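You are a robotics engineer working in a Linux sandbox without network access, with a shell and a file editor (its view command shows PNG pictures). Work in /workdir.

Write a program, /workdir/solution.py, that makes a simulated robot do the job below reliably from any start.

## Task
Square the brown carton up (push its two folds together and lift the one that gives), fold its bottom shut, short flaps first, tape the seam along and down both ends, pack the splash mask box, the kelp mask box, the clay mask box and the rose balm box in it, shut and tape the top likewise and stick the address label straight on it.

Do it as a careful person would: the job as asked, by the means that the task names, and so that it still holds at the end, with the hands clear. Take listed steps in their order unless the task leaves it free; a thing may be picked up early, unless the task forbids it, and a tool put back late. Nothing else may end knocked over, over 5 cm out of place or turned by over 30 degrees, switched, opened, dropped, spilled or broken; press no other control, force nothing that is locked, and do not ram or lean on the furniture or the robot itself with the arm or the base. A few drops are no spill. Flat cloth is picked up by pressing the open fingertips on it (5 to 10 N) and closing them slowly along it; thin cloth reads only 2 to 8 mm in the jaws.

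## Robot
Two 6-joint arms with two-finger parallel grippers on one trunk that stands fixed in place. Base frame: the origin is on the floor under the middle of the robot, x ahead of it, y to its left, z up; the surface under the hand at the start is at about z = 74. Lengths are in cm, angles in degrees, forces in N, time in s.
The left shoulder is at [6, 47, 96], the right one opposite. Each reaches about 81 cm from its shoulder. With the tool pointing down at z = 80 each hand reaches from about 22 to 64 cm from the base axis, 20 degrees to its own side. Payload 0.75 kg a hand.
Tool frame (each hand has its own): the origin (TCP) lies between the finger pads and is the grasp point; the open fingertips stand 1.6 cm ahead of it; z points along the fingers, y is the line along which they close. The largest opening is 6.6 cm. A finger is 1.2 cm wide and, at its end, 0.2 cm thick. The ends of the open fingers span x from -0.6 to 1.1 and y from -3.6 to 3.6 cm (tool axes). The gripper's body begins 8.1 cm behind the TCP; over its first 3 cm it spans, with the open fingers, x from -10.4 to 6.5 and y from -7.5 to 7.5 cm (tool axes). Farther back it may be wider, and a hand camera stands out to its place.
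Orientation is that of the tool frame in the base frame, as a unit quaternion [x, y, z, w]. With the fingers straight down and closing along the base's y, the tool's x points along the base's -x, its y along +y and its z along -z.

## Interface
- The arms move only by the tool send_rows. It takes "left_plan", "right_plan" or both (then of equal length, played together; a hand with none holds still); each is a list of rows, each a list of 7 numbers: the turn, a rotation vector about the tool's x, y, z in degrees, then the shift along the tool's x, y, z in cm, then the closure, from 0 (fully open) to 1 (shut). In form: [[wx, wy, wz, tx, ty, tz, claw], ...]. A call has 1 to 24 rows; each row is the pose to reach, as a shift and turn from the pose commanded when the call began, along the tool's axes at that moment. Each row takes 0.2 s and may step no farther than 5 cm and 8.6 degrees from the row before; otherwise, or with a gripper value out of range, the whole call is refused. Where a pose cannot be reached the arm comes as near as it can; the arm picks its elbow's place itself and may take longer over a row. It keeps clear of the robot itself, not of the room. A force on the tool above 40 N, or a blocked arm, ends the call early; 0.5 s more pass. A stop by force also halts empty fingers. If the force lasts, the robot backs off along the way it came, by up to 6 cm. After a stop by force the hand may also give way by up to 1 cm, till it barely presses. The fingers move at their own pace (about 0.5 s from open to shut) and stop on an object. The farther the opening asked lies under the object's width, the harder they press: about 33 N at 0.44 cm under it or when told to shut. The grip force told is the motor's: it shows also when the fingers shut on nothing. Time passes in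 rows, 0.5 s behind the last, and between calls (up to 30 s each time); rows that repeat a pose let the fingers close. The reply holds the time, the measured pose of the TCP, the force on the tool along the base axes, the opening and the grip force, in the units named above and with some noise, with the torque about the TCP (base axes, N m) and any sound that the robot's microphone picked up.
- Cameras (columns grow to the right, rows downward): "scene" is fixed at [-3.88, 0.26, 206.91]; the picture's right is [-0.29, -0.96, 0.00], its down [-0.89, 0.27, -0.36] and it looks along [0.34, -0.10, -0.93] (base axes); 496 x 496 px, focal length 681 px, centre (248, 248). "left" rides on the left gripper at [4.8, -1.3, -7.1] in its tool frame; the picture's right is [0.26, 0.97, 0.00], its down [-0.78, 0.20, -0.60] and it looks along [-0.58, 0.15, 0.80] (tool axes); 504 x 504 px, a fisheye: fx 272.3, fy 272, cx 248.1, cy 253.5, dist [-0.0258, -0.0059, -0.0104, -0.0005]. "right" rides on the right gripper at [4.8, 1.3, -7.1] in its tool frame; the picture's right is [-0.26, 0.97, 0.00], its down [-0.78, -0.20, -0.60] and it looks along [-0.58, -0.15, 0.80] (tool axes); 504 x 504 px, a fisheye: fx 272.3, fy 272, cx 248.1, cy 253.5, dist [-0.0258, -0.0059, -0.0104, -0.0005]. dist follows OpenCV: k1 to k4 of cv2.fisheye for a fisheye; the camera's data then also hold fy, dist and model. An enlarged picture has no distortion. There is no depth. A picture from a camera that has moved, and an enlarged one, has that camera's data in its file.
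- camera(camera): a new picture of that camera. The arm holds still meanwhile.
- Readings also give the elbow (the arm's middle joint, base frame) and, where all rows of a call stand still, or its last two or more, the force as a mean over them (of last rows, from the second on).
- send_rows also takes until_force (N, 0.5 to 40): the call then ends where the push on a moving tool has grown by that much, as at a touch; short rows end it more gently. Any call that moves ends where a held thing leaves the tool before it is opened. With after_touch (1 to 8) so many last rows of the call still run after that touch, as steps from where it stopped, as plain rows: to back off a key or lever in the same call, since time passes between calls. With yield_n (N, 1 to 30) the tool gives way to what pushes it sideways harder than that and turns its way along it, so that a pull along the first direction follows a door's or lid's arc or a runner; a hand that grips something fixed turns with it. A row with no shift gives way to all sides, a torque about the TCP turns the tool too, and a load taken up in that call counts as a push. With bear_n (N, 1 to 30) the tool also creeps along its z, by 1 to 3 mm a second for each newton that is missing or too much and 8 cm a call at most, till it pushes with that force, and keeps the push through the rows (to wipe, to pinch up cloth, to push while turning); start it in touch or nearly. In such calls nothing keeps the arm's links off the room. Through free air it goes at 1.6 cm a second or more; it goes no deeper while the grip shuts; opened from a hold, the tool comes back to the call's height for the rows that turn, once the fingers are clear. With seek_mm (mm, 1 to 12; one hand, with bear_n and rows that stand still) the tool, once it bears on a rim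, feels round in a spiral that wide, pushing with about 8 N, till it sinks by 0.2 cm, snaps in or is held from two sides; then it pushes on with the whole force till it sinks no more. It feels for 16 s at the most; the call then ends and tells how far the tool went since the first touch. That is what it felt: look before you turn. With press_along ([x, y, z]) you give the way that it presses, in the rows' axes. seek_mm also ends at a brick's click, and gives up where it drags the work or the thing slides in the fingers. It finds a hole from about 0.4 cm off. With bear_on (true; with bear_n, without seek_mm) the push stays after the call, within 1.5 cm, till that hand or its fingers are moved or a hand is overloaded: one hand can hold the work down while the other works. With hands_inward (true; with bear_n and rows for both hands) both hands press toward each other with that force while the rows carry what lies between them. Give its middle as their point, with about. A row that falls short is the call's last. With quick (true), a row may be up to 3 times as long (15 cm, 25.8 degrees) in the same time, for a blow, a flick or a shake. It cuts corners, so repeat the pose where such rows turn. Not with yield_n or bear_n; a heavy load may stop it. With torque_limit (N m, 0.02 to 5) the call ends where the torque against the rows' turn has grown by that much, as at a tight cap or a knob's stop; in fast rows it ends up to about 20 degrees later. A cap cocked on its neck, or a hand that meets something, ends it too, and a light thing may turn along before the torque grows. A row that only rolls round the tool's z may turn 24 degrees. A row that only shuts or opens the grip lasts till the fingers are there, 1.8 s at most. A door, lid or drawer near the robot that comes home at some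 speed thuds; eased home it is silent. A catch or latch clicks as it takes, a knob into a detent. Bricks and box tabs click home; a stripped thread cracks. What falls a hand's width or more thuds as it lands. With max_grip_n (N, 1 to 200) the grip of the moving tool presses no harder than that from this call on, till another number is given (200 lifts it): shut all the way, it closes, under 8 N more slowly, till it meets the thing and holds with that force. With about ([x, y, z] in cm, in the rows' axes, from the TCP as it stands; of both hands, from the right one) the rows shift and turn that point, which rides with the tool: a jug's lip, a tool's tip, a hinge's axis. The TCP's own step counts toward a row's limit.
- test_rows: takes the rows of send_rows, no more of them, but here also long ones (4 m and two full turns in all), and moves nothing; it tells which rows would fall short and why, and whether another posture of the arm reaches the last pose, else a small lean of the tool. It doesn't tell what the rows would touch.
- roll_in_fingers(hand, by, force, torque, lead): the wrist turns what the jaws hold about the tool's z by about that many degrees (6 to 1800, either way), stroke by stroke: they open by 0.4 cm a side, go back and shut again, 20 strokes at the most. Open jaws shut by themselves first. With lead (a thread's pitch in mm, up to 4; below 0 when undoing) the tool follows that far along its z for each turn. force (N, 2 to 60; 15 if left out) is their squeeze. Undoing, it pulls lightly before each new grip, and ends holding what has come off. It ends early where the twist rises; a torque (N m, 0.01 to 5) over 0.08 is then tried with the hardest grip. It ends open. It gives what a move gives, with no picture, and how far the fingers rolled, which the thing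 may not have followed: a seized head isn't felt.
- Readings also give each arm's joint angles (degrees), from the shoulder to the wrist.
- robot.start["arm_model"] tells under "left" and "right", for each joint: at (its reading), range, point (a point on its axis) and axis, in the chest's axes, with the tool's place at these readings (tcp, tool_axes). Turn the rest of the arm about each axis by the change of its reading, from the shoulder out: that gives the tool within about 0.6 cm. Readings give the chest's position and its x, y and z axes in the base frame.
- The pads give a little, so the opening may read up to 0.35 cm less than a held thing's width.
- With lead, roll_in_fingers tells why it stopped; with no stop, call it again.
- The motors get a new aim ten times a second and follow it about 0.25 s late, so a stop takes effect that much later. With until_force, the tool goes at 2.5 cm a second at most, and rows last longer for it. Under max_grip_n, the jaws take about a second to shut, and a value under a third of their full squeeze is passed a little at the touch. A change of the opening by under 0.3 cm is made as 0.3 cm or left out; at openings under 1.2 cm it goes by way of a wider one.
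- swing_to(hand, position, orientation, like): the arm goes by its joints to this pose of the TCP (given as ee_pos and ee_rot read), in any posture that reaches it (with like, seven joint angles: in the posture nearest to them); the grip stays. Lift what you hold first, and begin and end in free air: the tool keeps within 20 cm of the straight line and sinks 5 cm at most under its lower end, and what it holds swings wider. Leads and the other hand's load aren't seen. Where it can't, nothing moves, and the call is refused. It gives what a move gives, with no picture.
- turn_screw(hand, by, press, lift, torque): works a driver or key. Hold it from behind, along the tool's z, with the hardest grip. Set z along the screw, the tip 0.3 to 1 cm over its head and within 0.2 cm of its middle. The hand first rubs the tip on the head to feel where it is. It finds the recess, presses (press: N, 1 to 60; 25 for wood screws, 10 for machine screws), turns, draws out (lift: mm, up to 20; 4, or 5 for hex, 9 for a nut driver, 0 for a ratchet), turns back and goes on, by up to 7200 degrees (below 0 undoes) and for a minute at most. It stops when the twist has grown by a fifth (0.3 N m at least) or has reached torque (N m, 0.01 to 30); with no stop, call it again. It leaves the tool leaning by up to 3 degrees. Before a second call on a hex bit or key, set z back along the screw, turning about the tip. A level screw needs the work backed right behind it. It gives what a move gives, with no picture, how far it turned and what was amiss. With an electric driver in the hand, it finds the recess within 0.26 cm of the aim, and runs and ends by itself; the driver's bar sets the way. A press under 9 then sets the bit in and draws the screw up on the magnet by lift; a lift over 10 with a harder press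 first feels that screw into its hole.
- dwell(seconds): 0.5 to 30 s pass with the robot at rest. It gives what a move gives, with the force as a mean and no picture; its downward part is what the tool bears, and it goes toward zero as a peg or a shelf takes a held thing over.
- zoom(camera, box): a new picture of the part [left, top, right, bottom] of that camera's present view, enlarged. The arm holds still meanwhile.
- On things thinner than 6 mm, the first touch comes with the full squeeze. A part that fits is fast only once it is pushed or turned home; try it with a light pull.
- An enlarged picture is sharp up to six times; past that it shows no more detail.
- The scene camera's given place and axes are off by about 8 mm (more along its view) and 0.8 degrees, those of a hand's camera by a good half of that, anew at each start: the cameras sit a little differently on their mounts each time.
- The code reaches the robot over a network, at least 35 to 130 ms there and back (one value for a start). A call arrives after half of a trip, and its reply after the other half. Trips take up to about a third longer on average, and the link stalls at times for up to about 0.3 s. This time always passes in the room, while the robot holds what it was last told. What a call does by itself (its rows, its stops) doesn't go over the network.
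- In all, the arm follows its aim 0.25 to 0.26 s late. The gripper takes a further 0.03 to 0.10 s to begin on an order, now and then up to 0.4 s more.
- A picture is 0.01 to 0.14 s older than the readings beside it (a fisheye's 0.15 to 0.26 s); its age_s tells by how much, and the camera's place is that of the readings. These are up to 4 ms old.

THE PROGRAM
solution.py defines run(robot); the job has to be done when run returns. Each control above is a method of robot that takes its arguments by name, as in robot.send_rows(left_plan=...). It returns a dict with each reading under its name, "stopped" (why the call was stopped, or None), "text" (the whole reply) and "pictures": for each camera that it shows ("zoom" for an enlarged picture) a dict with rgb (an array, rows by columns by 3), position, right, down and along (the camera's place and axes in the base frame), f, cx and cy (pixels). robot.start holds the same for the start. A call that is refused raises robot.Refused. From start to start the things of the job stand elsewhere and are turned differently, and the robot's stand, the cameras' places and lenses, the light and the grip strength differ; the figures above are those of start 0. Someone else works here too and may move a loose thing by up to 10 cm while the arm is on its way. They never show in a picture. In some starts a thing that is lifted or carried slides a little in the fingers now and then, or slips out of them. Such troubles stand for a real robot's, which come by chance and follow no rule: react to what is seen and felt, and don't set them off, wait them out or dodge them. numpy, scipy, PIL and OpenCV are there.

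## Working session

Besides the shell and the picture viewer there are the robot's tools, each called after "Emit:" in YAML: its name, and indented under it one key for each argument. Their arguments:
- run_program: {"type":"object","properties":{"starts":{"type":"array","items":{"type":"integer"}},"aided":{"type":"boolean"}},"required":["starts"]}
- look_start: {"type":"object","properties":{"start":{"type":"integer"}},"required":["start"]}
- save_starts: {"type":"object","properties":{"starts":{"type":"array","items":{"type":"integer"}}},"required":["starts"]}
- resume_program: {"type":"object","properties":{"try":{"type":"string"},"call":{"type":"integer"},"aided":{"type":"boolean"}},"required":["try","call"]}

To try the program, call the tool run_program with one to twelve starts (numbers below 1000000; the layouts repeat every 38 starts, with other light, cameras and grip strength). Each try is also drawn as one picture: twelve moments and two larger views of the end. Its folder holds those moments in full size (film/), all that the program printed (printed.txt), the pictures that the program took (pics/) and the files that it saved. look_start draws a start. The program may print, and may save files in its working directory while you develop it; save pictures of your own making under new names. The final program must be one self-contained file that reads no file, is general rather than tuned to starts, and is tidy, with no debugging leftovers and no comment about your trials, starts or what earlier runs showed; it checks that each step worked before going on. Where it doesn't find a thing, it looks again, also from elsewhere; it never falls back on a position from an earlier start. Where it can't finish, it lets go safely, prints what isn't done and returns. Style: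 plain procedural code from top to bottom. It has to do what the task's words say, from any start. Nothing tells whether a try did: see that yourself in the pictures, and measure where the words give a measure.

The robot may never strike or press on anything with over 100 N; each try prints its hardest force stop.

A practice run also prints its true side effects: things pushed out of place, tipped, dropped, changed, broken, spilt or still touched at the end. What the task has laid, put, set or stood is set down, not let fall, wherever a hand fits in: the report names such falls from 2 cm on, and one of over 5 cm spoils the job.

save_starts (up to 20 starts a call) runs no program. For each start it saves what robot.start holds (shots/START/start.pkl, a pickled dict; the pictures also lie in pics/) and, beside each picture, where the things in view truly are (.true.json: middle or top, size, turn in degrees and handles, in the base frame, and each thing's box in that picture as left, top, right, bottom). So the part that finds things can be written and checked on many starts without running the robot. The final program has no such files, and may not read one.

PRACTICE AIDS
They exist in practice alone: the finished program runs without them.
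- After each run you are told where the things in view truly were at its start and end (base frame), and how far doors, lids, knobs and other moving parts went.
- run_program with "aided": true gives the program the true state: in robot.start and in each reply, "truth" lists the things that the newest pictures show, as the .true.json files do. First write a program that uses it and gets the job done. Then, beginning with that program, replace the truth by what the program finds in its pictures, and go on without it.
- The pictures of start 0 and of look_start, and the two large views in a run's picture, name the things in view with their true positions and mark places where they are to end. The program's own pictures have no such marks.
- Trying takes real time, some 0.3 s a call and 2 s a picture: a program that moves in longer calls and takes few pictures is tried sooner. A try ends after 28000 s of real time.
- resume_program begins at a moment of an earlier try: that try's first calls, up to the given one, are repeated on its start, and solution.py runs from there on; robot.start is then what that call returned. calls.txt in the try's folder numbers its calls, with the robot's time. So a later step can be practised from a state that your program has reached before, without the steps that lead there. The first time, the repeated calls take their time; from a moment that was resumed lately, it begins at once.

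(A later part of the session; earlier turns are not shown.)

```bash
cd /workdir; cat src/b_vision.py src/c_fit.py
```

```text
# ---------------------------------------------------------------- solids

def solid(points):
    """The convex hull of some points: its corners, its faces' planes and short pieces of its edges,
    each with its middle, half its length and the normals of its two faces."""
    points = np.array(points, float)
    hull, pieces = ConvexHull(points), []
    for i, others in enumerate(hull.neighbors):
        for j in others:
            faces = hull.equations[[i, j], :3]
            if i < j and faces[0] @ faces[1] < 0.9999:
                a, b = points[np.intersect1d(hull.simplices[i], hull.simplices[j])]
                n = round(norm(b - a) / 2.4 + 0.1)
                pieces += [(a + (b - a) * (k + 0.5) / n, (b - a) / 2 / n, *faces) for k in range(n)]
    pieces, middle = np.array(pieces).reshape(-1, 4, 3), points.mean(0)
    return SimpleNamespace(corners=points, planes=np.unique(hull.equations.round(5), axis=0), pieces=pieces,
                           points=np.vstack([points, pieces[:, 0]]), middle=middle,
                           radius=np.linalg.norm(points - middle, axis=1).max())


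def corners(xs, ys, zs):
    return [(x, y, z) for x in xs for y in ys for z in zs]


def block(xs, ys, zs):
    return solid(corners(xs, ys, zs))


def drum(x, y, radius, zs, sides=20):
    return solid([(x + radius * cos(a), y + radius * sin(a), z)
                  for a in np.arange(sides) * 360 / sides for z in zs])


def first_hit(parts, origin, rays):
    """How far each ray goes till it meets one of the parts, each a solid with its place and axes."""
    hit = np.full(len(rays), np.inf)
    for shape, place, axes in parts:
        height = shape.planes[:, :3] @ (axes.T @ (origin - place)) + shape.planes[:, 3]
        slope = rays @ (axes @ shape.planes[:, :3].T) + 1e-12
        t = -height / slope
        enter, leave = np.where(slope < 0, t, -np.inf).max(1), np.where(slope > 0, t, np.inf).min(1)
        hit = np.where((enter < leave) & (enter > 0), np.minimum(hit, enter), hit)
    return hit


FINGER = {s: solid(corners((-0.8, 1.3), (-0.2 * s, 0.5 * s), (1.8,))
                   + corners((-2.9, 2.9), (-0.2 * s, 3.6 * s), (-4,))
                   + corners((-3.2, 3.2), (-0.2 * s, 4.4 * s), (-8,))) for s in (1, -1)}
PALM = [block((-3.5, 3.5), (-7.5, 7.5), (-11, -7.6)), block((-10.4, -3), (-2.6, 2.6), (-13.5, -8)),
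        block((-3.5, 3.5), (-3.5, 3.5), (-23, -11)), block((3.5, 6.5), (-3, 3), (-9.5, -7))]
LINK = block((-4.5, 4.5), (-4.5, 4.5), (-3, 33))


def hand_parts(pose, opening):
    place, axes = pose
    return [(FINGER[s], place + axes[:, 1] * s * opening / 2, axes) for s in (1, -1)] \
        + [(shape, place, axes) for shape in PALM]


def links(hand, q):
    _, joint_axes, points = chain(hand, q)
    return [(LINK, a, jaws(b - a, joint_axes[1])) for a, b in (points[1:3], points[2:4])]


def arm_parts(camera, reply):
    """The arms as that camera sees them."""
    parts = []
    for hand in HANDS:
        q = read_joints(hand, reply) + S.zero[hand]
        parts += hand_parts(forward(hand, q), reply[hand + '_width'])[:-1 if hand == camera else None]
        parts += links(hand, q)
    return parts


# ---------------------------------------------------------------- cameras

def place_camera(view, zero, mount):
    """The camera's true place and axes, given the errors of the joints and of its mount."""
    if view.camera == 'scene':
        return view.told[0] + mount[:3], turn(mount[3:]) @ view.told[1]
    place, axes = read_pose(view.camera, view.reply)
    true_place, true_axes = true_pose(view.camera, view.reply, zero)
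    return (true_place + true_axes @ (axes.T @ (view.told[0] - place) + mount[:3]),
            true_axes @ turn(mount[3:]) @ axes.T @ view.told[1])


def prepare(view):
    """Works out where the picture was taken from and where the arms hide the room."""
    view.origin, view.axes = place_camera(view, S.zero.get(view.camera), S.mount[view.camera])
    height, breadth = view.rgb.shape[:2]
    grid = np.stack(np.meshgrid(np.arange(2, breadth, 4), np.arange(2, height, 4)), -1)
    depth = first_hit(arm_parts(view.camera, view.reply), view.origin, rays_of(view, grid.reshape(-1, 2)))
    depth = np.minimum(depth, 1000).reshape(grid.shape[:2]).astype(np.float32)
    if view.dist is not None:
        depth[np.linalg.norm(grid - view.centre, axis=-1) > 272] = 0
    view.depth = cv2.erode(depth, np.ones((3, 3), np.uint8))
    view.tone = cv2.GaussianBlur(np.log(view.rgb.astype(np.float32) + 30), (0, 0), 0.7)
    return view


def picture(camera, box=None):
    if box is None:
        data = S.robot.camera(camera=camera)['pictures'][camera]
    else:
        data = S.robot.zoom(camera=camera, box=[int(round(v)) for v in box])['pictures']['zoom']
    axes = Rotation.from_matrix(np.column_stack([data['right'], data['down'], data['along']])).as_matrix()
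    return prepare(SimpleNamespace(
        camera=camera, rgb=np.array(data['rgb']), told=(vec(*data['position']), axes),
        reply={key: value for key, value in S.reply.items() if key.startswith(HANDS)},
        focal=vec(data['f'], data.get('fy') or data['f']), centre=vec(data['cx'], data['cy']),
        dist=data['dist'] if data.get('model') == 'fisheye' else None))


def overview(middle, radius):
    """An enlarged picture of that part of the room from the scene camera."""
    size = S.scene.rgb.shape[0]
    half = min(radius * S.scene.focal[0] / norm(middle - S.scene.origin), size / 2 - 1)
    spot = np.clip(project(S.scene, middle), half, size - half)
    return picture('scene', [*(spot - half), *(spot + half)])


def bulge(view, angle):
    return 1 + sum(k * angle ** (2 * i + 2) for i, k in enumerate(view.dist))


def project(view, points):
    q = (points - view.origin) @ view.axes
    if view.dist is None:
        return view.centre + view.focal * q[..., :2] / np.maximum(q[..., 2:], 1e-3)
    radius = np.linalg.norm(q[..., :2], axis=-1, keepdims=True) + 1e-9
    angle = np.minimum(np.arctan2(radius, q[..., 2:]), 1.35)
    return view.centre + view.focal * q[..., :2] / radius * angle * bulge(view, angle)


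def rays_of(view, pixels):
    q = (pixels - view.centre) / view.focal
    if view.dist is None:
        return unit(np.column_stack([q, np.ones(len(q))])) @ view.axes.T
    angle = radius = np.linalg.norm(q, axis=-1, keepdims=True) + 1e-9
    for _ in range(8):
        angle = np.minimum(radius / bulge(view, angle), 1.35)
    return np.hstack([q / radius * np.sin(angle), np.cos(angle)]) @ view.axes.T


def sample(image, pixels):
    pixels = (pixels - 0.5).astype(np.float32)
    return cv2.remap(image, pixels[..., 0], pixels[..., 1], cv2.INTER_LINEAR, borderMode=cv2.BORDER_REPLICATE)


def in_sight(view, points, pixels):
    inside = ((pixels > 3) & (pixels < vec(*view.rgb.shape[1::-1]) - 3)).all(-1)
    cell = np.clip(pixels // 4, 0, vec(*view.depth.shape[::-1]) - 1).astype(int)
    return inside & (view.depth[cell[..., 1], cell[..., 0]] > np.linalg.norm(points - view.origin, axis=-1))


def looking(hand, eye, target, up=Z):
    """The tool's pose that puts the hand's camera at `eye`, facing `target`."""
    s = SIDE[hand]
    axes = tool(target - eye, -up) @ tool(vec(-0.58, 0.15 * s, 0.8), vec(-0.78, 0.2 * s, -0.6)).T
    return eye - axes @ vec(4.8, -1.3 * s, -7.1), axes


# ---------------------------------------------------------------- calibration

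AWAY = vec(-20, -20, 105, 0, 85, 0)
SURVEY = [(47, -24, 138, -47, 45, -13), (76, 40, 51, -28, 94, 30), (70, 26, 56, -11, 69, 107),
          (62, 52, 34, -53, 93, -35), (68, 39, 51, -62, 72, -134), (30, 10, 80, 0, 75, -40),
          (4, 32, 68, 49, 110, -24), (7, 35, 50, 54, 106, 28), (6, 16, 91, 73, 72, 56),
          (-3, -15, 144, 79, 65, -26), (13, -31, 144, 56, 53, -12), (8, -12, 100, 0, 100, 8)]


def features(view):
    mask = cv2.resize((view.depth > 900).astype(np.uint8), view.rgb.shape[1::-1])
    finder = cv2.SIFT_create(1500, contrastThreshold=0.015, enable_precise_upscale=True)
    spots, looks = finder.detectAndCompute(cv2.cvtColor(view.rgb, cv2.COLOR_RGB2GRAY), mask)
    if len(spots) < 2:
        return np.zeros((2, 2)), np.zeros((2, 128), np.float32)
    return np.array([spot.pt for spot in spots]) + 0.5, np.sqrt(looks / looks.sum(1, keepdims=True))


def link_features(views, found, tolerance, ratio):
    """Chains like features whose rays meet: the view, the landmark and the ray of each sighting."""
    rays = [rays_of(view, spots) for view, (spots, _) in zip(views, found)]
    first = np.cumsum([0] + [len(r) for r in rays])
    links = []
    for a in range(len(views)):
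        for b in range(a):
            likeness = found[a][1] @ found[b][1].T
            i, j = np.arange(len(likeness)), likeness.argmax(1)
            best, mutual = likeness[i, j], likeness.argmax(0)[j] == i
            likeness[i, j] = -1
            keep = mutual & (1 - best < ratio ** 2 * (1 - likeness.max(1)))
            i, j = i[keep], j[keep]
            u, v, base = rays[a][i], rays[b][j], views[b].origin - views[a].origin
            uv = (u * v).sum(1)
            s = (u @ base - uv * (v @ base)) / np.maximum(1 - uv ** 2, 1e-6)
            t = s * uv - v @ base
            gap = np.linalg.norm(u * s[:, None] - v * t[:, None] - base, axis=1)
            keep = (s > 5) & (t > 5) & (gap < np.radians(tolerance) * (s + t))
            if keep.sum() >= 4:
                links.append([i[keep] + first[a], j[keep] + first[b]])
    if not links:
        raise Failed('the cameras show too little to measure the arms by')
    links = np.hstack(links)
    mark = connected_components(coo_matrix((np.ones(links.shape[1]), links), (first[-1],) * 2), False)[1]
    owner = np.repeat(np.arange(len(views)), np.diff(first))
    count, distinct = np.bincount(mark), np.bincount(np.unique(mark * 100 + owner) // 100)
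    keep = (count[mark] >= 3) & (distinct[mark] >= 0.8 * count[mark])
    owner = owner[keep]
    own_rays = np.einsum('ni,nij->nj', np.vstack(rays)[keep], np.array([v.axes for v in views])[owner])
    return owner, np.unique(mark[keep], return_inverse=True)[1], own_rays


def totals(index, values, shape):
    out = np.zeros(shape + values.shape[1:])
    np.add.at(out, index, values)
    return out


def split_errors(x):
    return {'left': x[:6], 'right': x[6:12]}, {'left': x[12:18], 'right': x[18:24], 'scene': x[24:]}


def adjust(views, owner, mark, own_rays, x, tolerances):
    """Bundle adjustment of the landmarks, the joints' zero errors and the cameras' mounts."""
    spread = np.r_[[0.8, 0.6, 0.5, 2, 2, 2] * 2, ([0.4] * 3 + [0.25] * 3) * 2, [0.7] * 6]

    def cameras(errors):
        zero, mount = split_errors(errors)
        poses = [place_camera(view, zero.get(view.camera), mount[view.camera]) for view in views]
        return np.array([pose[0] for pose in poses]), np.array([pose[1] for pose in poses])

    origins, axes = cameras(x)
    effect = np.column_stack([
        np.hstack([o - origins, rotvec(a @ axes.swapaxes(1, 2))]).ravel() / 0.01
        for o, a in map(cameras, x + 0.01 * np.eye(len(x)))])
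    n, m, points = mark.max() + 1, len(views), None
    for tolerance in np.radians(tolerances):
        origins, axes = cameras(x)
        start, ray = origins[owner], np.einsum('nij,nj->ni', axes[owner], own_rays)
        if points is None:
            across = np.eye(3) - ray[:, :, None] * ray[:, None]
            points = np.linalg.solve(totals(mark, across, (n,)) + 1e-7 * np.eye(3),
                                     totals(mark, across @ start[..., None], (n,)))[..., 0]
        distance = np.linalg.norm(points[mark] - start, axis=1)[:, None]
        toward = (points[mark] - start) / distance
        miss = (toward - ray)[..., None]
        weight = 1 / (tolerance ** 2 + (miss ** 2).sum(1, keepdims=True))
        by_point = (np.eye(3) - toward[:, :, None] * toward[:, None]) / distance[..., None]
        by_view = np.concatenate([-by_point, np.radians(np.cross(np.eye(3), ray[:, None]))], 2)
        point_t, view_t = by_point.swapaxes(1, 2) * weight, by_view.swapaxes(1, 2) * weight
        own = totals(mark, point_t @ by_point, (n,))
        own = np.linalg.inv(own + 1e-4 * np.eye(3) * (1 + np.trace(own, axis1=1, axis2=2))[:, None, None])
        pull = totals(mark, point_t @ miss, (n,))
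        shared = totals((owner, mark), view_t @ by_point, (m, n))
        passed, shared = (a.swapaxes(1, 2).reshape(6 * m, -1) for a in (shared @ own, shared))
        normal = block_diag(*totals(owner, view_t @ by_view, (m,))) - passed @ shared.T
        slope = totals(owner, view_t @ miss, (m,)).ravel() - passed @ pull.ravel()
        change = -np.linalg.solve(effect.T @ normal @ effect + np.diag(spread ** -2),
                                  effect.T @ slope + x / spread ** 2)
        x = x + change
        points = points - (own @ (pull + (shared.T @ effect @ change).reshape(n, 3, 1)))[..., 0]
    return x, points, np.linalg.norm(miss[..., 0], axis=1) < np.radians(0.25)


def solve_errors(views):
    found = [features(view) for view in views]
    x = np.zeros(30)
    for links, tolerances in (((6, 0.75), np.geomspace(3, 0.12, 12)), ((0.3, 0.88), np.geomspace(0.3, 0.1, 8))):
        owner, mark, own_rays = link_features(views, found, *links)
        x, points, fits = adjust(views, owner, mark, own_rays, x, tolerances)
        S.zero, S.mount = split_errors(x)
        for view in views:
            prepare(view)
    S.landmarks = points[np.bincount(mark, fits) >= 4]
    return np.bincount(owner, fits, len(views))


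def calibrate():
    """Looks at the table from many postures and works out the errors of the arms and cameras."""
    swing({hand: [AWAY] for hand in HANDS})
    S.scene = picture('scene')
    views = [S.scene, overview(vec(55, 0, TABLE), 28)]
    for nudge in (0, 5):
        for hand in HANDS:
            for q in SURVEY:
                swing({hand: [vec(*q) + nudge * vec(0, -1, 0, 1, 0, 1)]})
                dwell(0.5)
                views.append(picture(hand))
            swing({hand: [AWAY]})
        good = solve_errors(views) >= 25
        for hand in HANDS:
            forget(hand)
        seen = [view.camera for view, ok in zip(views, good) if ok]
        if 'scene' in seen and min(seen.count(hand) for hand in HANDS) >= 7:
            return views
    raise Failed('the cameras show too little to measure the arms by')



# ---------------------------------------------------------------- fitting shapes to pictures

def outline(parts):
    pieces = [shape.pieces @ axes.T for shape, _, axes in parts]
    for own, (_, place, _) in zip(pieces, parts):
        own[:, 0] += place
    return np.concatenate(pieces)


def facing(view, pieces, parts):
    """Which pieces of edges the parts themselves leave open to the camera."""
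    middle, _, a, b = pieces.swapaxes(0, 1)
    back = view.origin - middle
    one, other = (a * back).sum(1) > 0, (b * back).sum(1) > 0
    return np.where((a * b).sum(1) < 0.8, one | other, one ^ other) \
        & (first_hit(parts, view.origin, -unit(back)) > np.linalg.norm(back, axis=1) - 0.3)


def edges_near(view, pieces, shifts):
    """The picture's edges beside each piece: how far off (pixels) and how clear they are, how far
    each of the shifts moves the piece across itself, and how exact a match can be."""
    line = project(view, pieces[:, :1] + pieces[:, 1:2] * np.linspace(-0.8, 0.8, 7)[:, None])
    across = unit(line[:, -1] - line[:, 0] + 1e-9)[:, ::-1] * vec(1, -1)
    effect = ((project(view, pieces[:, 0] + 0.01 * shifts) - line[:, 3]) * across).sum(-1).T / 0.01
    exact = np.hypot(0.7, 0.08 * view.focal[0] / np.linalg.norm(pieces[:, 0] - view.origin, axis=1))
    span = 2.5 * np.linalg.norm(effect, axis=1) + 3 * exact
    offsets = np.arange(-2 - int(min(span.max(), 70)), 3 + int(min(span.max(), 70)))
    pixels = line[:, None] + across[:, None, None] * offsets[:, None, None]
    tone = sample(view.tone, pixels.reshape(len(line), -1, 2)).reshape(len(line), -1, 7, 3)
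    steps = np.sort(tone[:, 2:] - tone[:, :-2], axis=2)[:, :, 2:5].mean(2)
    slope = np.linalg.norm(steps, axis=-1)
    before, at, after = slope[:, :-2], slope[:, 1:-1], slope[:, 2:]
    peak = (at > before) & (at >= after) & (at > 0.025) & (np.abs(offsets[2:-2]) < span[:, None])
    where = offsets[2:-2] + (after - before) / np.maximum(4 * at - 2 * before - 2 * after, 1e-6) * peak
    clear = peak * at / (at + 0.06)
    best = np.argsort(-clear, axis=1)[:, :5]
    return np.take_along_axis(where, best, 1), np.take_along_axis(clear, best, 1), effect, exact


def sightings(model, x, spread, views, around):
    parts = model(x)
    pieces = outline(parts)
    shifts = np.array([outline(model(x + 0.01 * d))[:, 0] - pieces[:, 0] for d in np.diag(spread)]) / 0.01
    found = []
    for view in views:
        ends = project(view, pieces[:, :1] + pieces[:, 1:2] * vec(-1, 0, 1)[:, None])
        keep = np.flatnonzero(in_sight(view, pieces[:, 0], ends[:, 1])
                              & (np.linalg.norm(ends[:, 2] - ends[:, 0], axis=1) > 5))
        keep = keep[facing(view, pieces[keep], parts + list(around))]
        if len(keep):
            found.append(edges_near(view, pieces[keep], shifts[:, keep]))
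    return [np.concatenate(column) for column in zip(*found)]


def fit(model, x, spread, views, around=(), scales=(1, 0.35, 0.1)):
    """Moves a model's parameters, by about their spread at most, till its edges lie on those of the
    pictures. Returns them and how well the pictures bear them out, from 0 to 1."""
    x, spread, chance = np.array(x, float), np.array(spread, float), np.random.default_rng(0)
    gone, support = np.zeros(len(x)), 0.0
    for scale in scales:
        seen = sightings(model, x, spread * scale, views, around)
        if not seen:
            return x, 0.0
        where, clear, effect, exact = seen
        blur = np.hypot(exact, 0.25 * np.linalg.norm(effect, axis=1))

        def matches(step, tolerance):
            return clear * np.exp(-0.5 * (((step @ effect.T)[..., None] - where) / tolerance[:, None]) ** 2)

        trials = np.vstack([np.zeros(len(x)), chance.normal(size=(300, len(x)))])
        step = trials[np.argmax(matches(trials, blur).max(2).sum(1) - 0.5 * ((gone + trials * scale) ** 2).sum(1))]
        for share in (1, 1, 0.6, 0.3, 0.1, 0):
            tolerance = exact + share * (blur - exact)
            match = matches(step, tolerance)
            aim = where[np.arange(len(where)), match.argmax(1)]
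            weighed = effect.T * match.max(1) / tolerance ** 2
            step = np.linalg.solve(weighed @ effect + scale ** 2 * np.eye(len(x)), weighed @ aim - scale * gone)
        x, gone = x + step * scale * spread, gone + step * scale
        support = matches(step, 1.3 * exact).max(1).sum() / (len(where) + 4)
    return x, float(support)


def edge_maps(view, grain):
    """How clear a straight edge lies near each pixel, for twelve directions; grain is in pixels."""
    shrink = max(1.0, grain / 3)
    tone = cv2.resize(view.tone, None, fx=1 / shrink, fy=1 / shrink, interpolation=cv2.INTER_AREA)
    dx, dy = cv2.Sobel(tone, -1, 1, 0) / 4, cv2.Sobel(tone, -1, 0, 1) / 4
    maps = []
    for angle in np.arange(12) * 15:
        stroke = np.zeros((9, 9), np.float32)
        for t in np.linspace(-4, 4, 17):
            stroke[round(4 + t * sin(angle)), round(4 + t * cos(angle))] += 1 / 17
        across, along = (np.linalg.norm(cv2.filter2D(dx * a + dy * b, -1, stroke), axis=-1)
                         for a, b in ((sin(angle), -cos(angle)), (cos(angle), sin(angle))))
        slope = np.maximum(across - along, 0).astype(np.float32)
        clear = cv2.GaussianBlur(slope / (slope + 0.06), (0, 0), 1.0)
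        maps.append(clear - 0.4 * cv2.GaussianBlur(clear, (0, 0), 5))
    return np.array(maps), shrink


def search(model, middle, radius, yaws, views, count=6):
    """The likeliest places and turns, within the radius, of a model with the parameters x, y and yaw."""
    ticks = np.arange(-radius, radius + 0.1, 0.6)
    grid = np.array([[(x, y, 0)] for x in ticks for y in ticks if np.hypot(x, y) <= radius])
    total, number = np.zeros((2, len(yaws), len(grid)))
    for view in views:
        maps, shrink = edge_maps(view, 0.7 * view.focal[0] / norm(vec(*middle[:2], TABLE) - view.origin))
        for k, yaw in enumerate(yaws):
            parts = model(vec(*middle[:2], yaw))
            pieces = outline(parts)
            pieces = pieces[facing(view, pieces, parts)]
            pieces = pieces[::1 + len(pieces) // 50]
            points = grid + pieces[:, 0]
            pixels = project(view, points)
            way = project(view, points + pieces[:, 1]) - pixels
            direction = np.round(np.degrees(np.arctan2(way[..., 1], way[..., 0])) / 15).astype(int) % 12
            seen = in_sight(view, points, pixels)
            cell = np.clip(pixels / shrink, 0, vec(*maps.shape[:0:-1]) - 1).astype(int)
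            total[k] += (maps[direction, cell[..., 1], cell[..., 0]] * seen).sum(1)
            number[k] += seen.sum(1)
    score, found = total / (number + 0.3 * number.max() + 1), []
    for _ in range(count):
        k, i = np.unravel_index(score.argmax(), score.shape)
        found.append(vec(*(middle[:2] + grid[i, 0, :2]), yaws[k]))
        score[np.ix_(np.abs(wrap(yaws - yaws[k], 180)) < 25, np.linalg.norm(grid[:, 0] - grid[i], axis=1) < 2)] = -1
    return found
```

```bash
cd /workdir; cat src/d_things.py src/e_boxes.py
```

```text
# ---------------------------------------------------------------- the things of the job

def placed(parts, place, axes):
    return [(shape, place + axes @ own, axes @ own_axes) for shape, own, own_axes in parts]


def rigid(*shapes):
    return [(shape, np.zeros(3), np.eye(3)) for shape in shapes]


def cuboid(length, breadth, height):
    return block((-length / 2, length / 2), (-breadth / 2, breadth / 2), (-height / 2, height / 2))


CARD, LENGTH, BREADTH, FLAP = 0.37, 22.0, 14.9, 7.55
HINGE = (5.55, 5.2)  # from the carton's middle to the creases of its long and its short flaps
WALLS = [cuboid(size + CARD, CARD, 2 * hinge) for size, hinge in zip((LENGTH, BREADTH), HINGE)]
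FLAPS = [block((0.3 - size / 2, size / 2 - 0.3), (-CARD / 2, CARD / 2), (0, FLAP)) for size in (LENGTH, BREADTH)]
OPEN, SHUT = (0,) * 4, (90,) * 4


def carton_parts(corner, upper, lower):
    """Walls, upper flaps and lower flaps round the carton's middle, with x along it and z through it;
    each four begin at -y and go round by +x."""
    half, side = LENGTH / 2 * X, BREADTH / 2 * heading(corner)
    rim = [-half - side, half - side, half + side, side - half]
    walls, flaps = [], {1: [], -1: []}
    for k in range(4):
        axes = about_z(yaw_of(rim[(k + 1) % 4] - rim[k]))
        middle = (rim[k] + rim[(k + 1) % 4] - CARD * axes[:, 1]) / 2
        walls.append((WALLS[k % 2], middle, axes))
        for end, angle in ((1, upper[k]), (-1, lower[k])):
            along = end * Z * cos(angle) + axes[:, 1] * sin(angle)
            flaps[end].append((FLAPS[k % 2], middle + end * HINGE[k % 2] * Z, tool(along, axes[:, 0])))
    return walls + flaps[1] + flaps[-1]


def lying(corner):
    """The carton on its side, with the middle of the wall that it lies on for its origin."""
    return placed(carton_parts(corner, OPEN, OPEN), BREADTH / 2 * vec(cos(corner), 0, sin(corner)) + CARD * Z,
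                  np.column_stack([X, Z, -Y]))


def box_shape(size):
    return rigid(cuboid(*size)), size[2] / 2, np.arange(0, 180, 6.0 if size[0] > 10 else 9.0)


BOXES = {'splash mask box': (15, 4.7, 4.7), 'kelp mask box': (10.5, 5.5, 3.6),
         'clay mask box': (5.6, 5.6, 4.6), 'rose balm box': (7.8, 4.8, 3.2)}
LABEL = cuboid(7.6, 11.4, 0.03)
LABEL_ON_FEEDER = vec(0, -2.6, 7.5)
ROLLER, ROLLER_RADIUS = vec(11.0, -5.87, 0), 1.25
GUN = rigid(drum(0, 0, 5.45, (-2.4, 2.4), 18), drum(0, 0, 3.9, (-2.45, 2.45), 14),
            drum(*ROLLER[:2], ROLLER_RADIUS, (-2.4, 2.4), 12),
            solid(corners((-18.65, -6), (-3.8, -1.6), (-1.2, 1.2)) + corners((-18.65, -6), (-3.3, -2.1), (-1.75, 1.75))))
# each thing's parts, how high its origin lies over the table, and the turns to try in looking for it
SHAPES = {'carton': (lying(2), 0, np.arange(-150, -29, 3.0)),
          'feeder': (rigid(block((-6, 6), (-5.6, 5.6), (0, 7.45))) + [(LABEL, LABEL_ON_FEEDER, np.eye(3))],
                     0, np.arange(-150, -29, 6.0)),
          'gun': (GUN, 2.9, np.arange(-60, 61, 4.0)),
          **{name: box_shape(size) for name, size in BOXES.items()}}
STANCES = {'on its side': 0, 'on its flaps': HINGE[0] + FLAP, 'upright': HINGE[0] + CARD / 2}


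def carton_shape(stance, corner, upper):
    if stance == 'on its side':
        return lying(corner)
    return carton_parts(corner, upper, OPEN if stance == 'on its flaps' else SHUT)


def size_of(name):
    """A box's length, breadth and height as it lies."""
    return np.ptp(S.shape[name][0][0][0].corners, axis=0)


def standing(x, stance):
    """The carton's pose in that stance, given its x, y and yaw."""
    return vec(x[0], x[1], S.table + STANCES[stance]), about_z(x[2])


def on_table(name, x):
    """A thing's pose, given its x, y and yaw."""
    return vec(x[0], x[1], S.table + S.shape[name][1]), about_z(x[2])


def model_of(name):
    return lambda x: placed(S.shape[name][0], *on_table(name, x))


def note(name, x):
    S.spot[name] = vec(*x[:3])
    S.parts[name] = model_of(name)(x)


def note_carton(x, stance, corner, upper):
    S.stance, S.corner, S.upper = stance, corner, list(upper)
    S.shape['carton'] = carton_shape(stance, corner, upper), STANCES[stance], x[2] + np.arange(-45, 46, 3.0)
    note('carton', x)


def others(*names):
    return [part for name, parts in S.parts.items() if name not in names for part in parts]


# ---------------------------------------------------------------- keeping clear

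def cloud(parts):
    return np.vstack([place + shape.points @ axes.T for shape, place, axes in parts])


def gaps(points, parts):
    """How far each point is from the nearest of the parts, at the least."""
    gap = np.full(points.shape[:-1], np.inf)
    for shape, place, axes in parts:
        gap = np.minimum(gap, ((points - place) @ (axes @ shape.planes[:, :3].T) + shape.planes[:, 3]).max(-1))
    return gap


def gap_between(a, b):
    """How far two lists of parts are apart; more than 6 cm counts as 6."""
    one, other = (np.array([[*(place + axes @ shape.middle), shape.radius] for shape, place, axes in parts])
                  .reshape(-1, 4) for parts in (a, b))
    near = np.linalg.norm(one[:, None, :3] - other[:, :3], axis=2) < one[:, 3:] + other[:, 3] + 6
    a, b = list(compress(a, near.any(1))), list(compress(b, near.any(0)))
    return min(6, gaps(cloud(a), b).min(), gaps(cloud(b), a).min()) if a else 6


def off_platform(points):
    return np.maximum(points[:, 0] - 17, points[:, 2] - 84).min()


def clearance(parts, around):
    """How far the parts keep from those around them, the table and the robot's platform."""
    points = cloud(parts)
    return min(gap_between(parts, around), points[:, 2].min() - S.table, off_platform(points))


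def limb(hand, pose):
    """The hand at this pose, with its forearm and with what it holds."""
    return hand_parts(pose, width(hand)) + placed(S.load[hand], *pose) + links(hand, inverse(hand, pose))[1:]


def raised(q, by):
    return q + by * vec(0, -1, 0.3, 0, 0, 0)


def travel(hand, pose):
    """Takes a hand to a pose by the joints, as high as it must to keep clear of everything."""
    other = OTHER[hand]
    around = others() + limb(other, S.aim[other]) + links(other, joints(other))
    start, goal = inverse(hand, S.aim[hand]), inverse(hand, pose)
    room = [clearance(limb(hand, forward(hand, q)), around) for q in (start, goal)]
    needed = min(2.8, *room) - 0.3
    ways = [[]] + [way for by in (10, 22, 35) for way in (
        [raised(start, by)], [raised(goal, by)], [raised(start, by), raised(goal, by)])]
    ways.append([raised(start, 30), AWAY, raised(goal, 30)])
    above = [inverse(hand, shifted(end, 8 * Z)) for end in (S.aim[hand], pose)]
    ways += [above[:1] + way + above[1:] for way in ways]
    for least, way in product((needed, min(needed, 0.8), min(needed, 0.2)) if room[1] > -0.5 else (), ways):
        if all(clearance(limb(hand, p), around) > least for p in joint_path(hand, way + [goal])):
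            swing({hand: way + [goal]})
            return
    raise Failed(f'the {hand} hand has no free way')


def park(*hands):
    for hand in hands:
        travel(hand, forward(hand, AWAY))


# ---------------------------------------------------------------- finding things

ZONES = [vec(48, y, TABLE) for y in (20, -20, -58)]
FOUND = 0.42  # the support that a thing has where it truly is, at the least


def watching(hand, target, back, height, side=0):
    """A pose from which the hand's camera sees the target, from about its shoulder's side."""
    toward = heading(yaw_of(shoulder(hand) - target) + side)
    return looking(hand, target + back * toward + height * Z, target, toward)


def look_round(middle, radius, sides):
    """Pictures of a part of the table from the scene camera and from the nearer hand."""
    park(*HANDS)
    views, hand = [overview(middle, radius + 6)], 'left' if middle[1] > 0 else 'right'
    for side in sides:
        poses = [watching(hand, middle, back, 42, side) for back in range(12, 40, 3)]
        travel(hand, next((pose for pose in poses if leeway(hand, [pose]) > 1), poses[-1]))
        dwell(0.5)
        views.append(picture(hand))
    park(hand)
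    return middle, radius, views


def find(name, zones, shapes=()):
    """Searches zones of the table, each a middle, a radius and pictures, for a thing; it may also lie
    as in one of the other shapes."""
    model, around, results = model_of(name), others(name), [(0, None, S.shape[name])]
    views = [view for zone in zones for view in zone[2]]
    for shape, (middle, radius, pictures) in product([S.shape[name], *shapes], zones):
        S.shape[name] = shape
        for guess in search(model, middle, radius, shape[2], pictures[:2]):
            x, support = fit(model, guess, (0.5, 0.5, 4), views, around, (1, 0.2))
            if np.mean(gaps(cloud(model(x)), around) < 0.3) < 0.1 and support > FOUND:
                results.append((support, x, shape))
    support, x, S.shape[name] = max(results, key=lambda result: result[0])
    log('find', name, x, '%.2f' % support) #dev
    if support:
        note(name, x)
    return support > 0


def seek(name, shapes=()):
    """Looks for a thing near where it was, then all over the table from other sides."""
    if name in S.spot and find(name, [look_round(vec(*S.spot[name][:2], S.table), 16, (-50, 50))], shapes):
        return
    if not find(name, [look_round(middle, 24, (0, 80, -80)) for middle in ZONES], shapes):
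        raise Failed(f'the {name} is not to be seen')


def confirm(name, views):
    """Measures a thing anew. False if it had gone from its place and had to be sought."""
    x, support = fit(model_of(name), S.spot[name], (0.7, 0.7, 4), views, others(name))
    if support > FOUND:
        note(name, x)
    else:
        seek(name)
    return support > FOUND


def glance(target, radius, *hands):
    dwell(0.5)
    return [overview(target, radius)] + [picture(hand) for hand in hands]


def review(names):
    """Makes sure that these things are still where they were."""
    park(*HANDS)
    for name in names:
        confirm(name, [overview(on_table(name, S.spot[name])[0], 20)])


def other_things():
    """Hulls round the landmarks that belong to none of the job's things."""
    points = S.landmarks[(np.abs(S.landmarks - vec(60, 0, S.table + 16)) < vec(40, 90, 15.5)).all(1)]
    points = points[gaps(points, others()) > 2]
    group = connected_components(np.linalg.norm(points - points[:, None], axis=2) < 7, False)[1]
    rim = np.array(corners((-1.5, 1.5), (-1.5, 1.5), (1.5,)))
    tops = [(points[group == k][:, None] + rim).reshape(-1, 3) for k in np.flatnonzero(np.bincount(group) > 3)]
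    hulls = [np.vstack([top, top * vec(1, 1, 0) + S.table * Z]) for top in tops]
    return rigid(*(solid(hull[ConvexHull(hull).vertices]) for hull in hulls))


def survey():
    """Finds the job's things, the table's height and near edge, and what else stands about."""
    views = calibrate()
    zones = [look_round(middle, 24, (-50, 50)) for middle in ZONES]
    for name in SHAPES:
        if not find(name, zones[1:] if name == 'gun' else zones[:2]):
            seek(name)
    fresh = [view for zone in zones for view in zone[2]]
    S.table += np.median([fit(lambda x: placed(model_of(name)(x), x[3] * Z, np.eye(3)), (*S.spot[name], 0),
                              (0.1, 0.1, 0.5, 0.3), views + fresh, others(name))[0][3] for name in SHAPES])
    for name in SHAPES:
        confirm(name, fresh)
    note_carton(S.spot['carton'], 'on its side', 2, OPEN)
    rim = block((0, 0.01), (-65, 10), (-0.01, 0))
    S.near = max((fit(lambda x: [(rim, vec(x[0], 0, S.table), about_z(x[1]))], (x, 0), (0.6, 1),
                      views + fresh, others(), (1, 0.2)) for x in np.arange(20, 37, 1.5)),
                 key=lambda result: result[1])[0][0]
    points = cloud(others())
    S.span = points[:, 1].min(), points[:, 1].max() + 4
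    S.parts['others'] = other_things()


# ---------------------------------------------------------------- moving the boxes

def workable(hand, pose, around, opening=6.4):
    """Whether the hand can come down to this pose."""
    return slack(hand, pose) > 0.8 and leeway(hand, [shifted(pose, 7 * Z), pose]) > 0.8 \
        and all(clearance(hand_parts(shifted(pose, up * Z), opening), around) > 0.2 for up in (0, 7, 3.5))


def holds(hand, size):
    return abs(width(hand) - size + 0.15) < 0.6


def box_grips(name, tilts=(0, 15, 30, 42)):
    """Ways to hold a box, each a hand and its pose in the box's frame, the handiest first."""
    length, breadth, height = size_of(name)
    return [(hand, by_tip((height / 2 - dip) * Z, about_z(yaw) @ about_y(tilt) @ tool(-Z, X)))
            for dip in (2.2, 1.5) for tilt in sorted({*tilts, *(-vec(*tilts))}, key=abs)
            for yaw in range(0, 360, 90 if length == breadth else 180) for hand in HANDS]


def picking_pose(name, x, hand, hold, around):
    """The hand's pose on a box that stands at x, rolled if need be: the box then follows the jaws."""
    tip, (_, breadth, height) = hold[0] + hold[1] @ TIP, size_of(name)
    dip, pivot = height / 2 - tip[2], np.cross(Z, hold[1][:, 1])
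    for roll in (0, 8, -8, 16, -16, 24, -24):
        if breadth + dip * abs(sin(roll)) < 6.15 and dip - breadth / 2 * abs(sin(roll)) > 0.7:
            own = by_tip(tip - dip * sin(roll) / 2 * hold[1][:, 1], turn(roll * pivot) @ hold[1])
            pose = attach(on_table(name, x), own)
            if workable(hand, pose, around):
                return pose
    return None


def approach(name, hand, pose):
    """Brings the hand near a pose on a thing and measures the thing from there. Returns the pose,
    corrected, or None if the thing has been moved."""
    seen = on_table(name, S.spot[name])
    travel(hand, shifted(pose, 7 * Z))
    if confirm(name, glance(seen[0], 20, hand)) and norm(S.spot[name][:2] - seen[0][:2]) < 1.5:
        return attach(on_table(name, S.spot[name]), attach(invert(seen), pose))
    return None


def pick(name, hand, hold):
    """Takes a box up. False if it had moved or was missed."""
    park(OTHER[hand])
    grip(hand, 0)
    pose = approach(name, hand, picking_pose(name, S.spot[name], hand, hold, others(name)))
    if not pose:
        return False
    go({hand: shifted(pose, -3.5 * pose[1][:, 2])})
    if move({hand: pose}, step=1.2) and lag(hand)[2] > -0.6:
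        settle(hand)
        grip(hand, 1)
        if holds(hand, size_of(name)[1]):
            S.hold[hand], S.load[hand], S.carrying[hand] = hold, placed(S.shape[name][0], *invert(hold)), name
            del S.parts[name]
            shift(hand, 7 * Z, step=2.5)
            return True
    status(hand, 'missed') #dev
    grip(hand, 0)
    shift(hand, 7 * Z)
    return False


def let_go(hand, claw=0):
    S.load[hand], S.point[hand] = [], TIP
    S.carrying.pop(hand, None)
    grip(hand, claw)


def carry(name, hand, pose):
    """Takes the held box to a pose of the hand. False if it slipped out; it is then looked for."""
    try:
        if holds(hand, size_of(name)[1]):
            travel(hand, pose)
    except Failed:
        dwell(1)
        if holds(hand, size_of(name)[1]):
            raise
    if holds(hand, size_of(name)[1]):
        return True
    status(hand, 'LOST') #dev
    note(name, vec(*tip_of(hand)[:2], S.spot[name][2]))
    del S.parts[name]
    let_go(hand)
    seek(name, [box_shape(size) for size in set(permutations(BOXES[name])) if size[0] >= size[1] and size[2] < 6])
    return False


def set_down(name, hand, x):
    """Stands the held box on the table at x, y and yaw."""
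    pose = attach(on_table(name, x), S.hold[hand])
    if carry(name, hand, shifted(pose, 7 * Z)):
        go({hand: shifted(pose, 2.5 * Z)})
        move({hand: shifted(pose, -0.2 * Z)}, step=0.8)
        let_go(hand)
        shift(hand, 7 * Z)
        note(name, x)
        confirm(name, glance(pose[0], 18, hand))


def free_spots(name, keep_out):
    """Where a box could stand, the best first: roomy, near a hand and near where it is."""
    grid = np.stack(np.meshgrid(np.arange(S.near - 10, 76, 0.5), np.arange(S.span[0] - 10, S.span[1] + 10, 0.5),
                                S.table + vec(0.5, size_of(name)[2], LABEL_ON_FEEDER[2]), indexing='ij'), -1)
    spots = np.array(list(product(np.arange(S.near + 2, 64, 1.5), np.arange(*S.span, 1.5), range(0, 360, 30))))
    base = np.array(corners(*(np.linspace(-size / 2, size / 2, 2 + int(size / 2)) for size in size_of(name)[:2]), [0]))
    points = np.einsum('nij,pj->npi', turn(spots[:, 2:] * Z), base)[..., :2] + spots[:, None, :2]
    cell = np.round((points - grid[0, 0, 0, :2]) * 2).astype(int)
    free, roomy = (gaps(grid[:, :, :levels], [part for part in parts if cloud([part])[:, 2].min() < S.table + 8])
                   .min(2)[cell[..., 0], cell[..., 1]].min(1) for parts, levels in ((keep_out, 2), (others(name), 3)))
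    far = np.min([np.linalg.norm(spots[:, :2] - shoulder(hand)[:2], axis=1) for hand in HANDS], axis=0)
    cost = np.maximum(far - 52, 0) - 3 * np.minimum(roomy, 4.5) - np.minimum(free, 4) \
        + 0.2 * np.linalg.norm(spots[:, :2] - S.spot[name][:2], axis=1)
    keep = (free > 1.2) & (roomy > 1.2) & (points[..., 0].min(1) > S.near - 0.5) & (points[..., 1].max(1) < S.span[1])
    return spots[keep][np.argsort(cost[keep])]


def grips_at(name, x):
    around = others(name)
    return [way for way in box_grips(name) if picking_pose(name, x, *way, around)]


def shift_box(name, keep_out, suits=None):
    """Tries to move a box to a free spot that suits. False if there is none that it can be taken to."""
    around, ways = others(name), grips_at(name, S.spot[name])
    for x in free_spots(name, keep_out)[:1500] if ways else ():
        way = next((way for way in ways if workable(way[0], attach(on_table(name, x), way[1]), around)), None)
        if way and (not suits or suits(name, x)):
            log('shift', name, way[0], S.spot[name], x, 'lasting' if suits else '') #dev
            if pick(name, *way):
                set_down(name, way[0], x)
            return True
    return False


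def hand_over(name):
    """Tries to move a box that only the left hand reaches to where the right one can take it."""
    return {way[0] for way in grips_at(name, S.spot[name])} == {'left'} \
        and shift_box(name, [], lambda name, x: x[1] < 12 and sum(way[0] == 'right' for way in grips_at(name, x)) > 2)


def dragging_pose(name, hand, x):
    """The shut fingertips on top of a box, from the shoulder's side."""
    top = on_table(name, x)[0] + (size_of(name)[2] / 2 + 0.2) * Z
    return leaning(hand, top, jaws(heading(yaw_of(top - shoulder(hand))) * sin(30) - cos(30) * Z, Z), 1.5)


def drag_box(name):
    """Tries to draw a box that can't be picked up to where it can be. False if there is no way."""
    start, around = S.spot[name], others(name)
    for distance, yaw, hand in product((5, 8, 11, 15), (180, 160, 200, 140, 220, 120, 240, 95, 265), HANDS):
        spots = [start + distance * share * heading(yaw) for share in np.linspace(0, 1, 5)]
        if all(workable(hand, dragging_pose(name, hand, x), around, 0) for x in spots[::2]) \
                and gap_between([model_of(name)(x)[0] for x in spots[1:]], around) > 0.8 \
                and all(grips_at(name, x) for x in spots[3:]):
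            log('drag', name, hand, start, spots[-1]) #dev
            park(OTHER[hand])
            grip(hand, 0)
            pose = approach(name, hand, dragging_pose(name, hand, start))
            if pose:
                grip(hand, 1)
                go({hand: shifted(pose, 1.2 * Z)})
                move({hand: pose}, step=0.5, hold=2, pushes={hand: -3 * Z})
                move({hand: dragging_pose(name, hand, spots[-1])}, step=1, hold=1)
                ease(hand)
                shift(hand, 7 * Z)
                note(name, spots[-1])
                grip(hand, 0)
                confirm(name, glance(on_table(name, spots[-1])[0], 18, hand))
            return True
    return False
```

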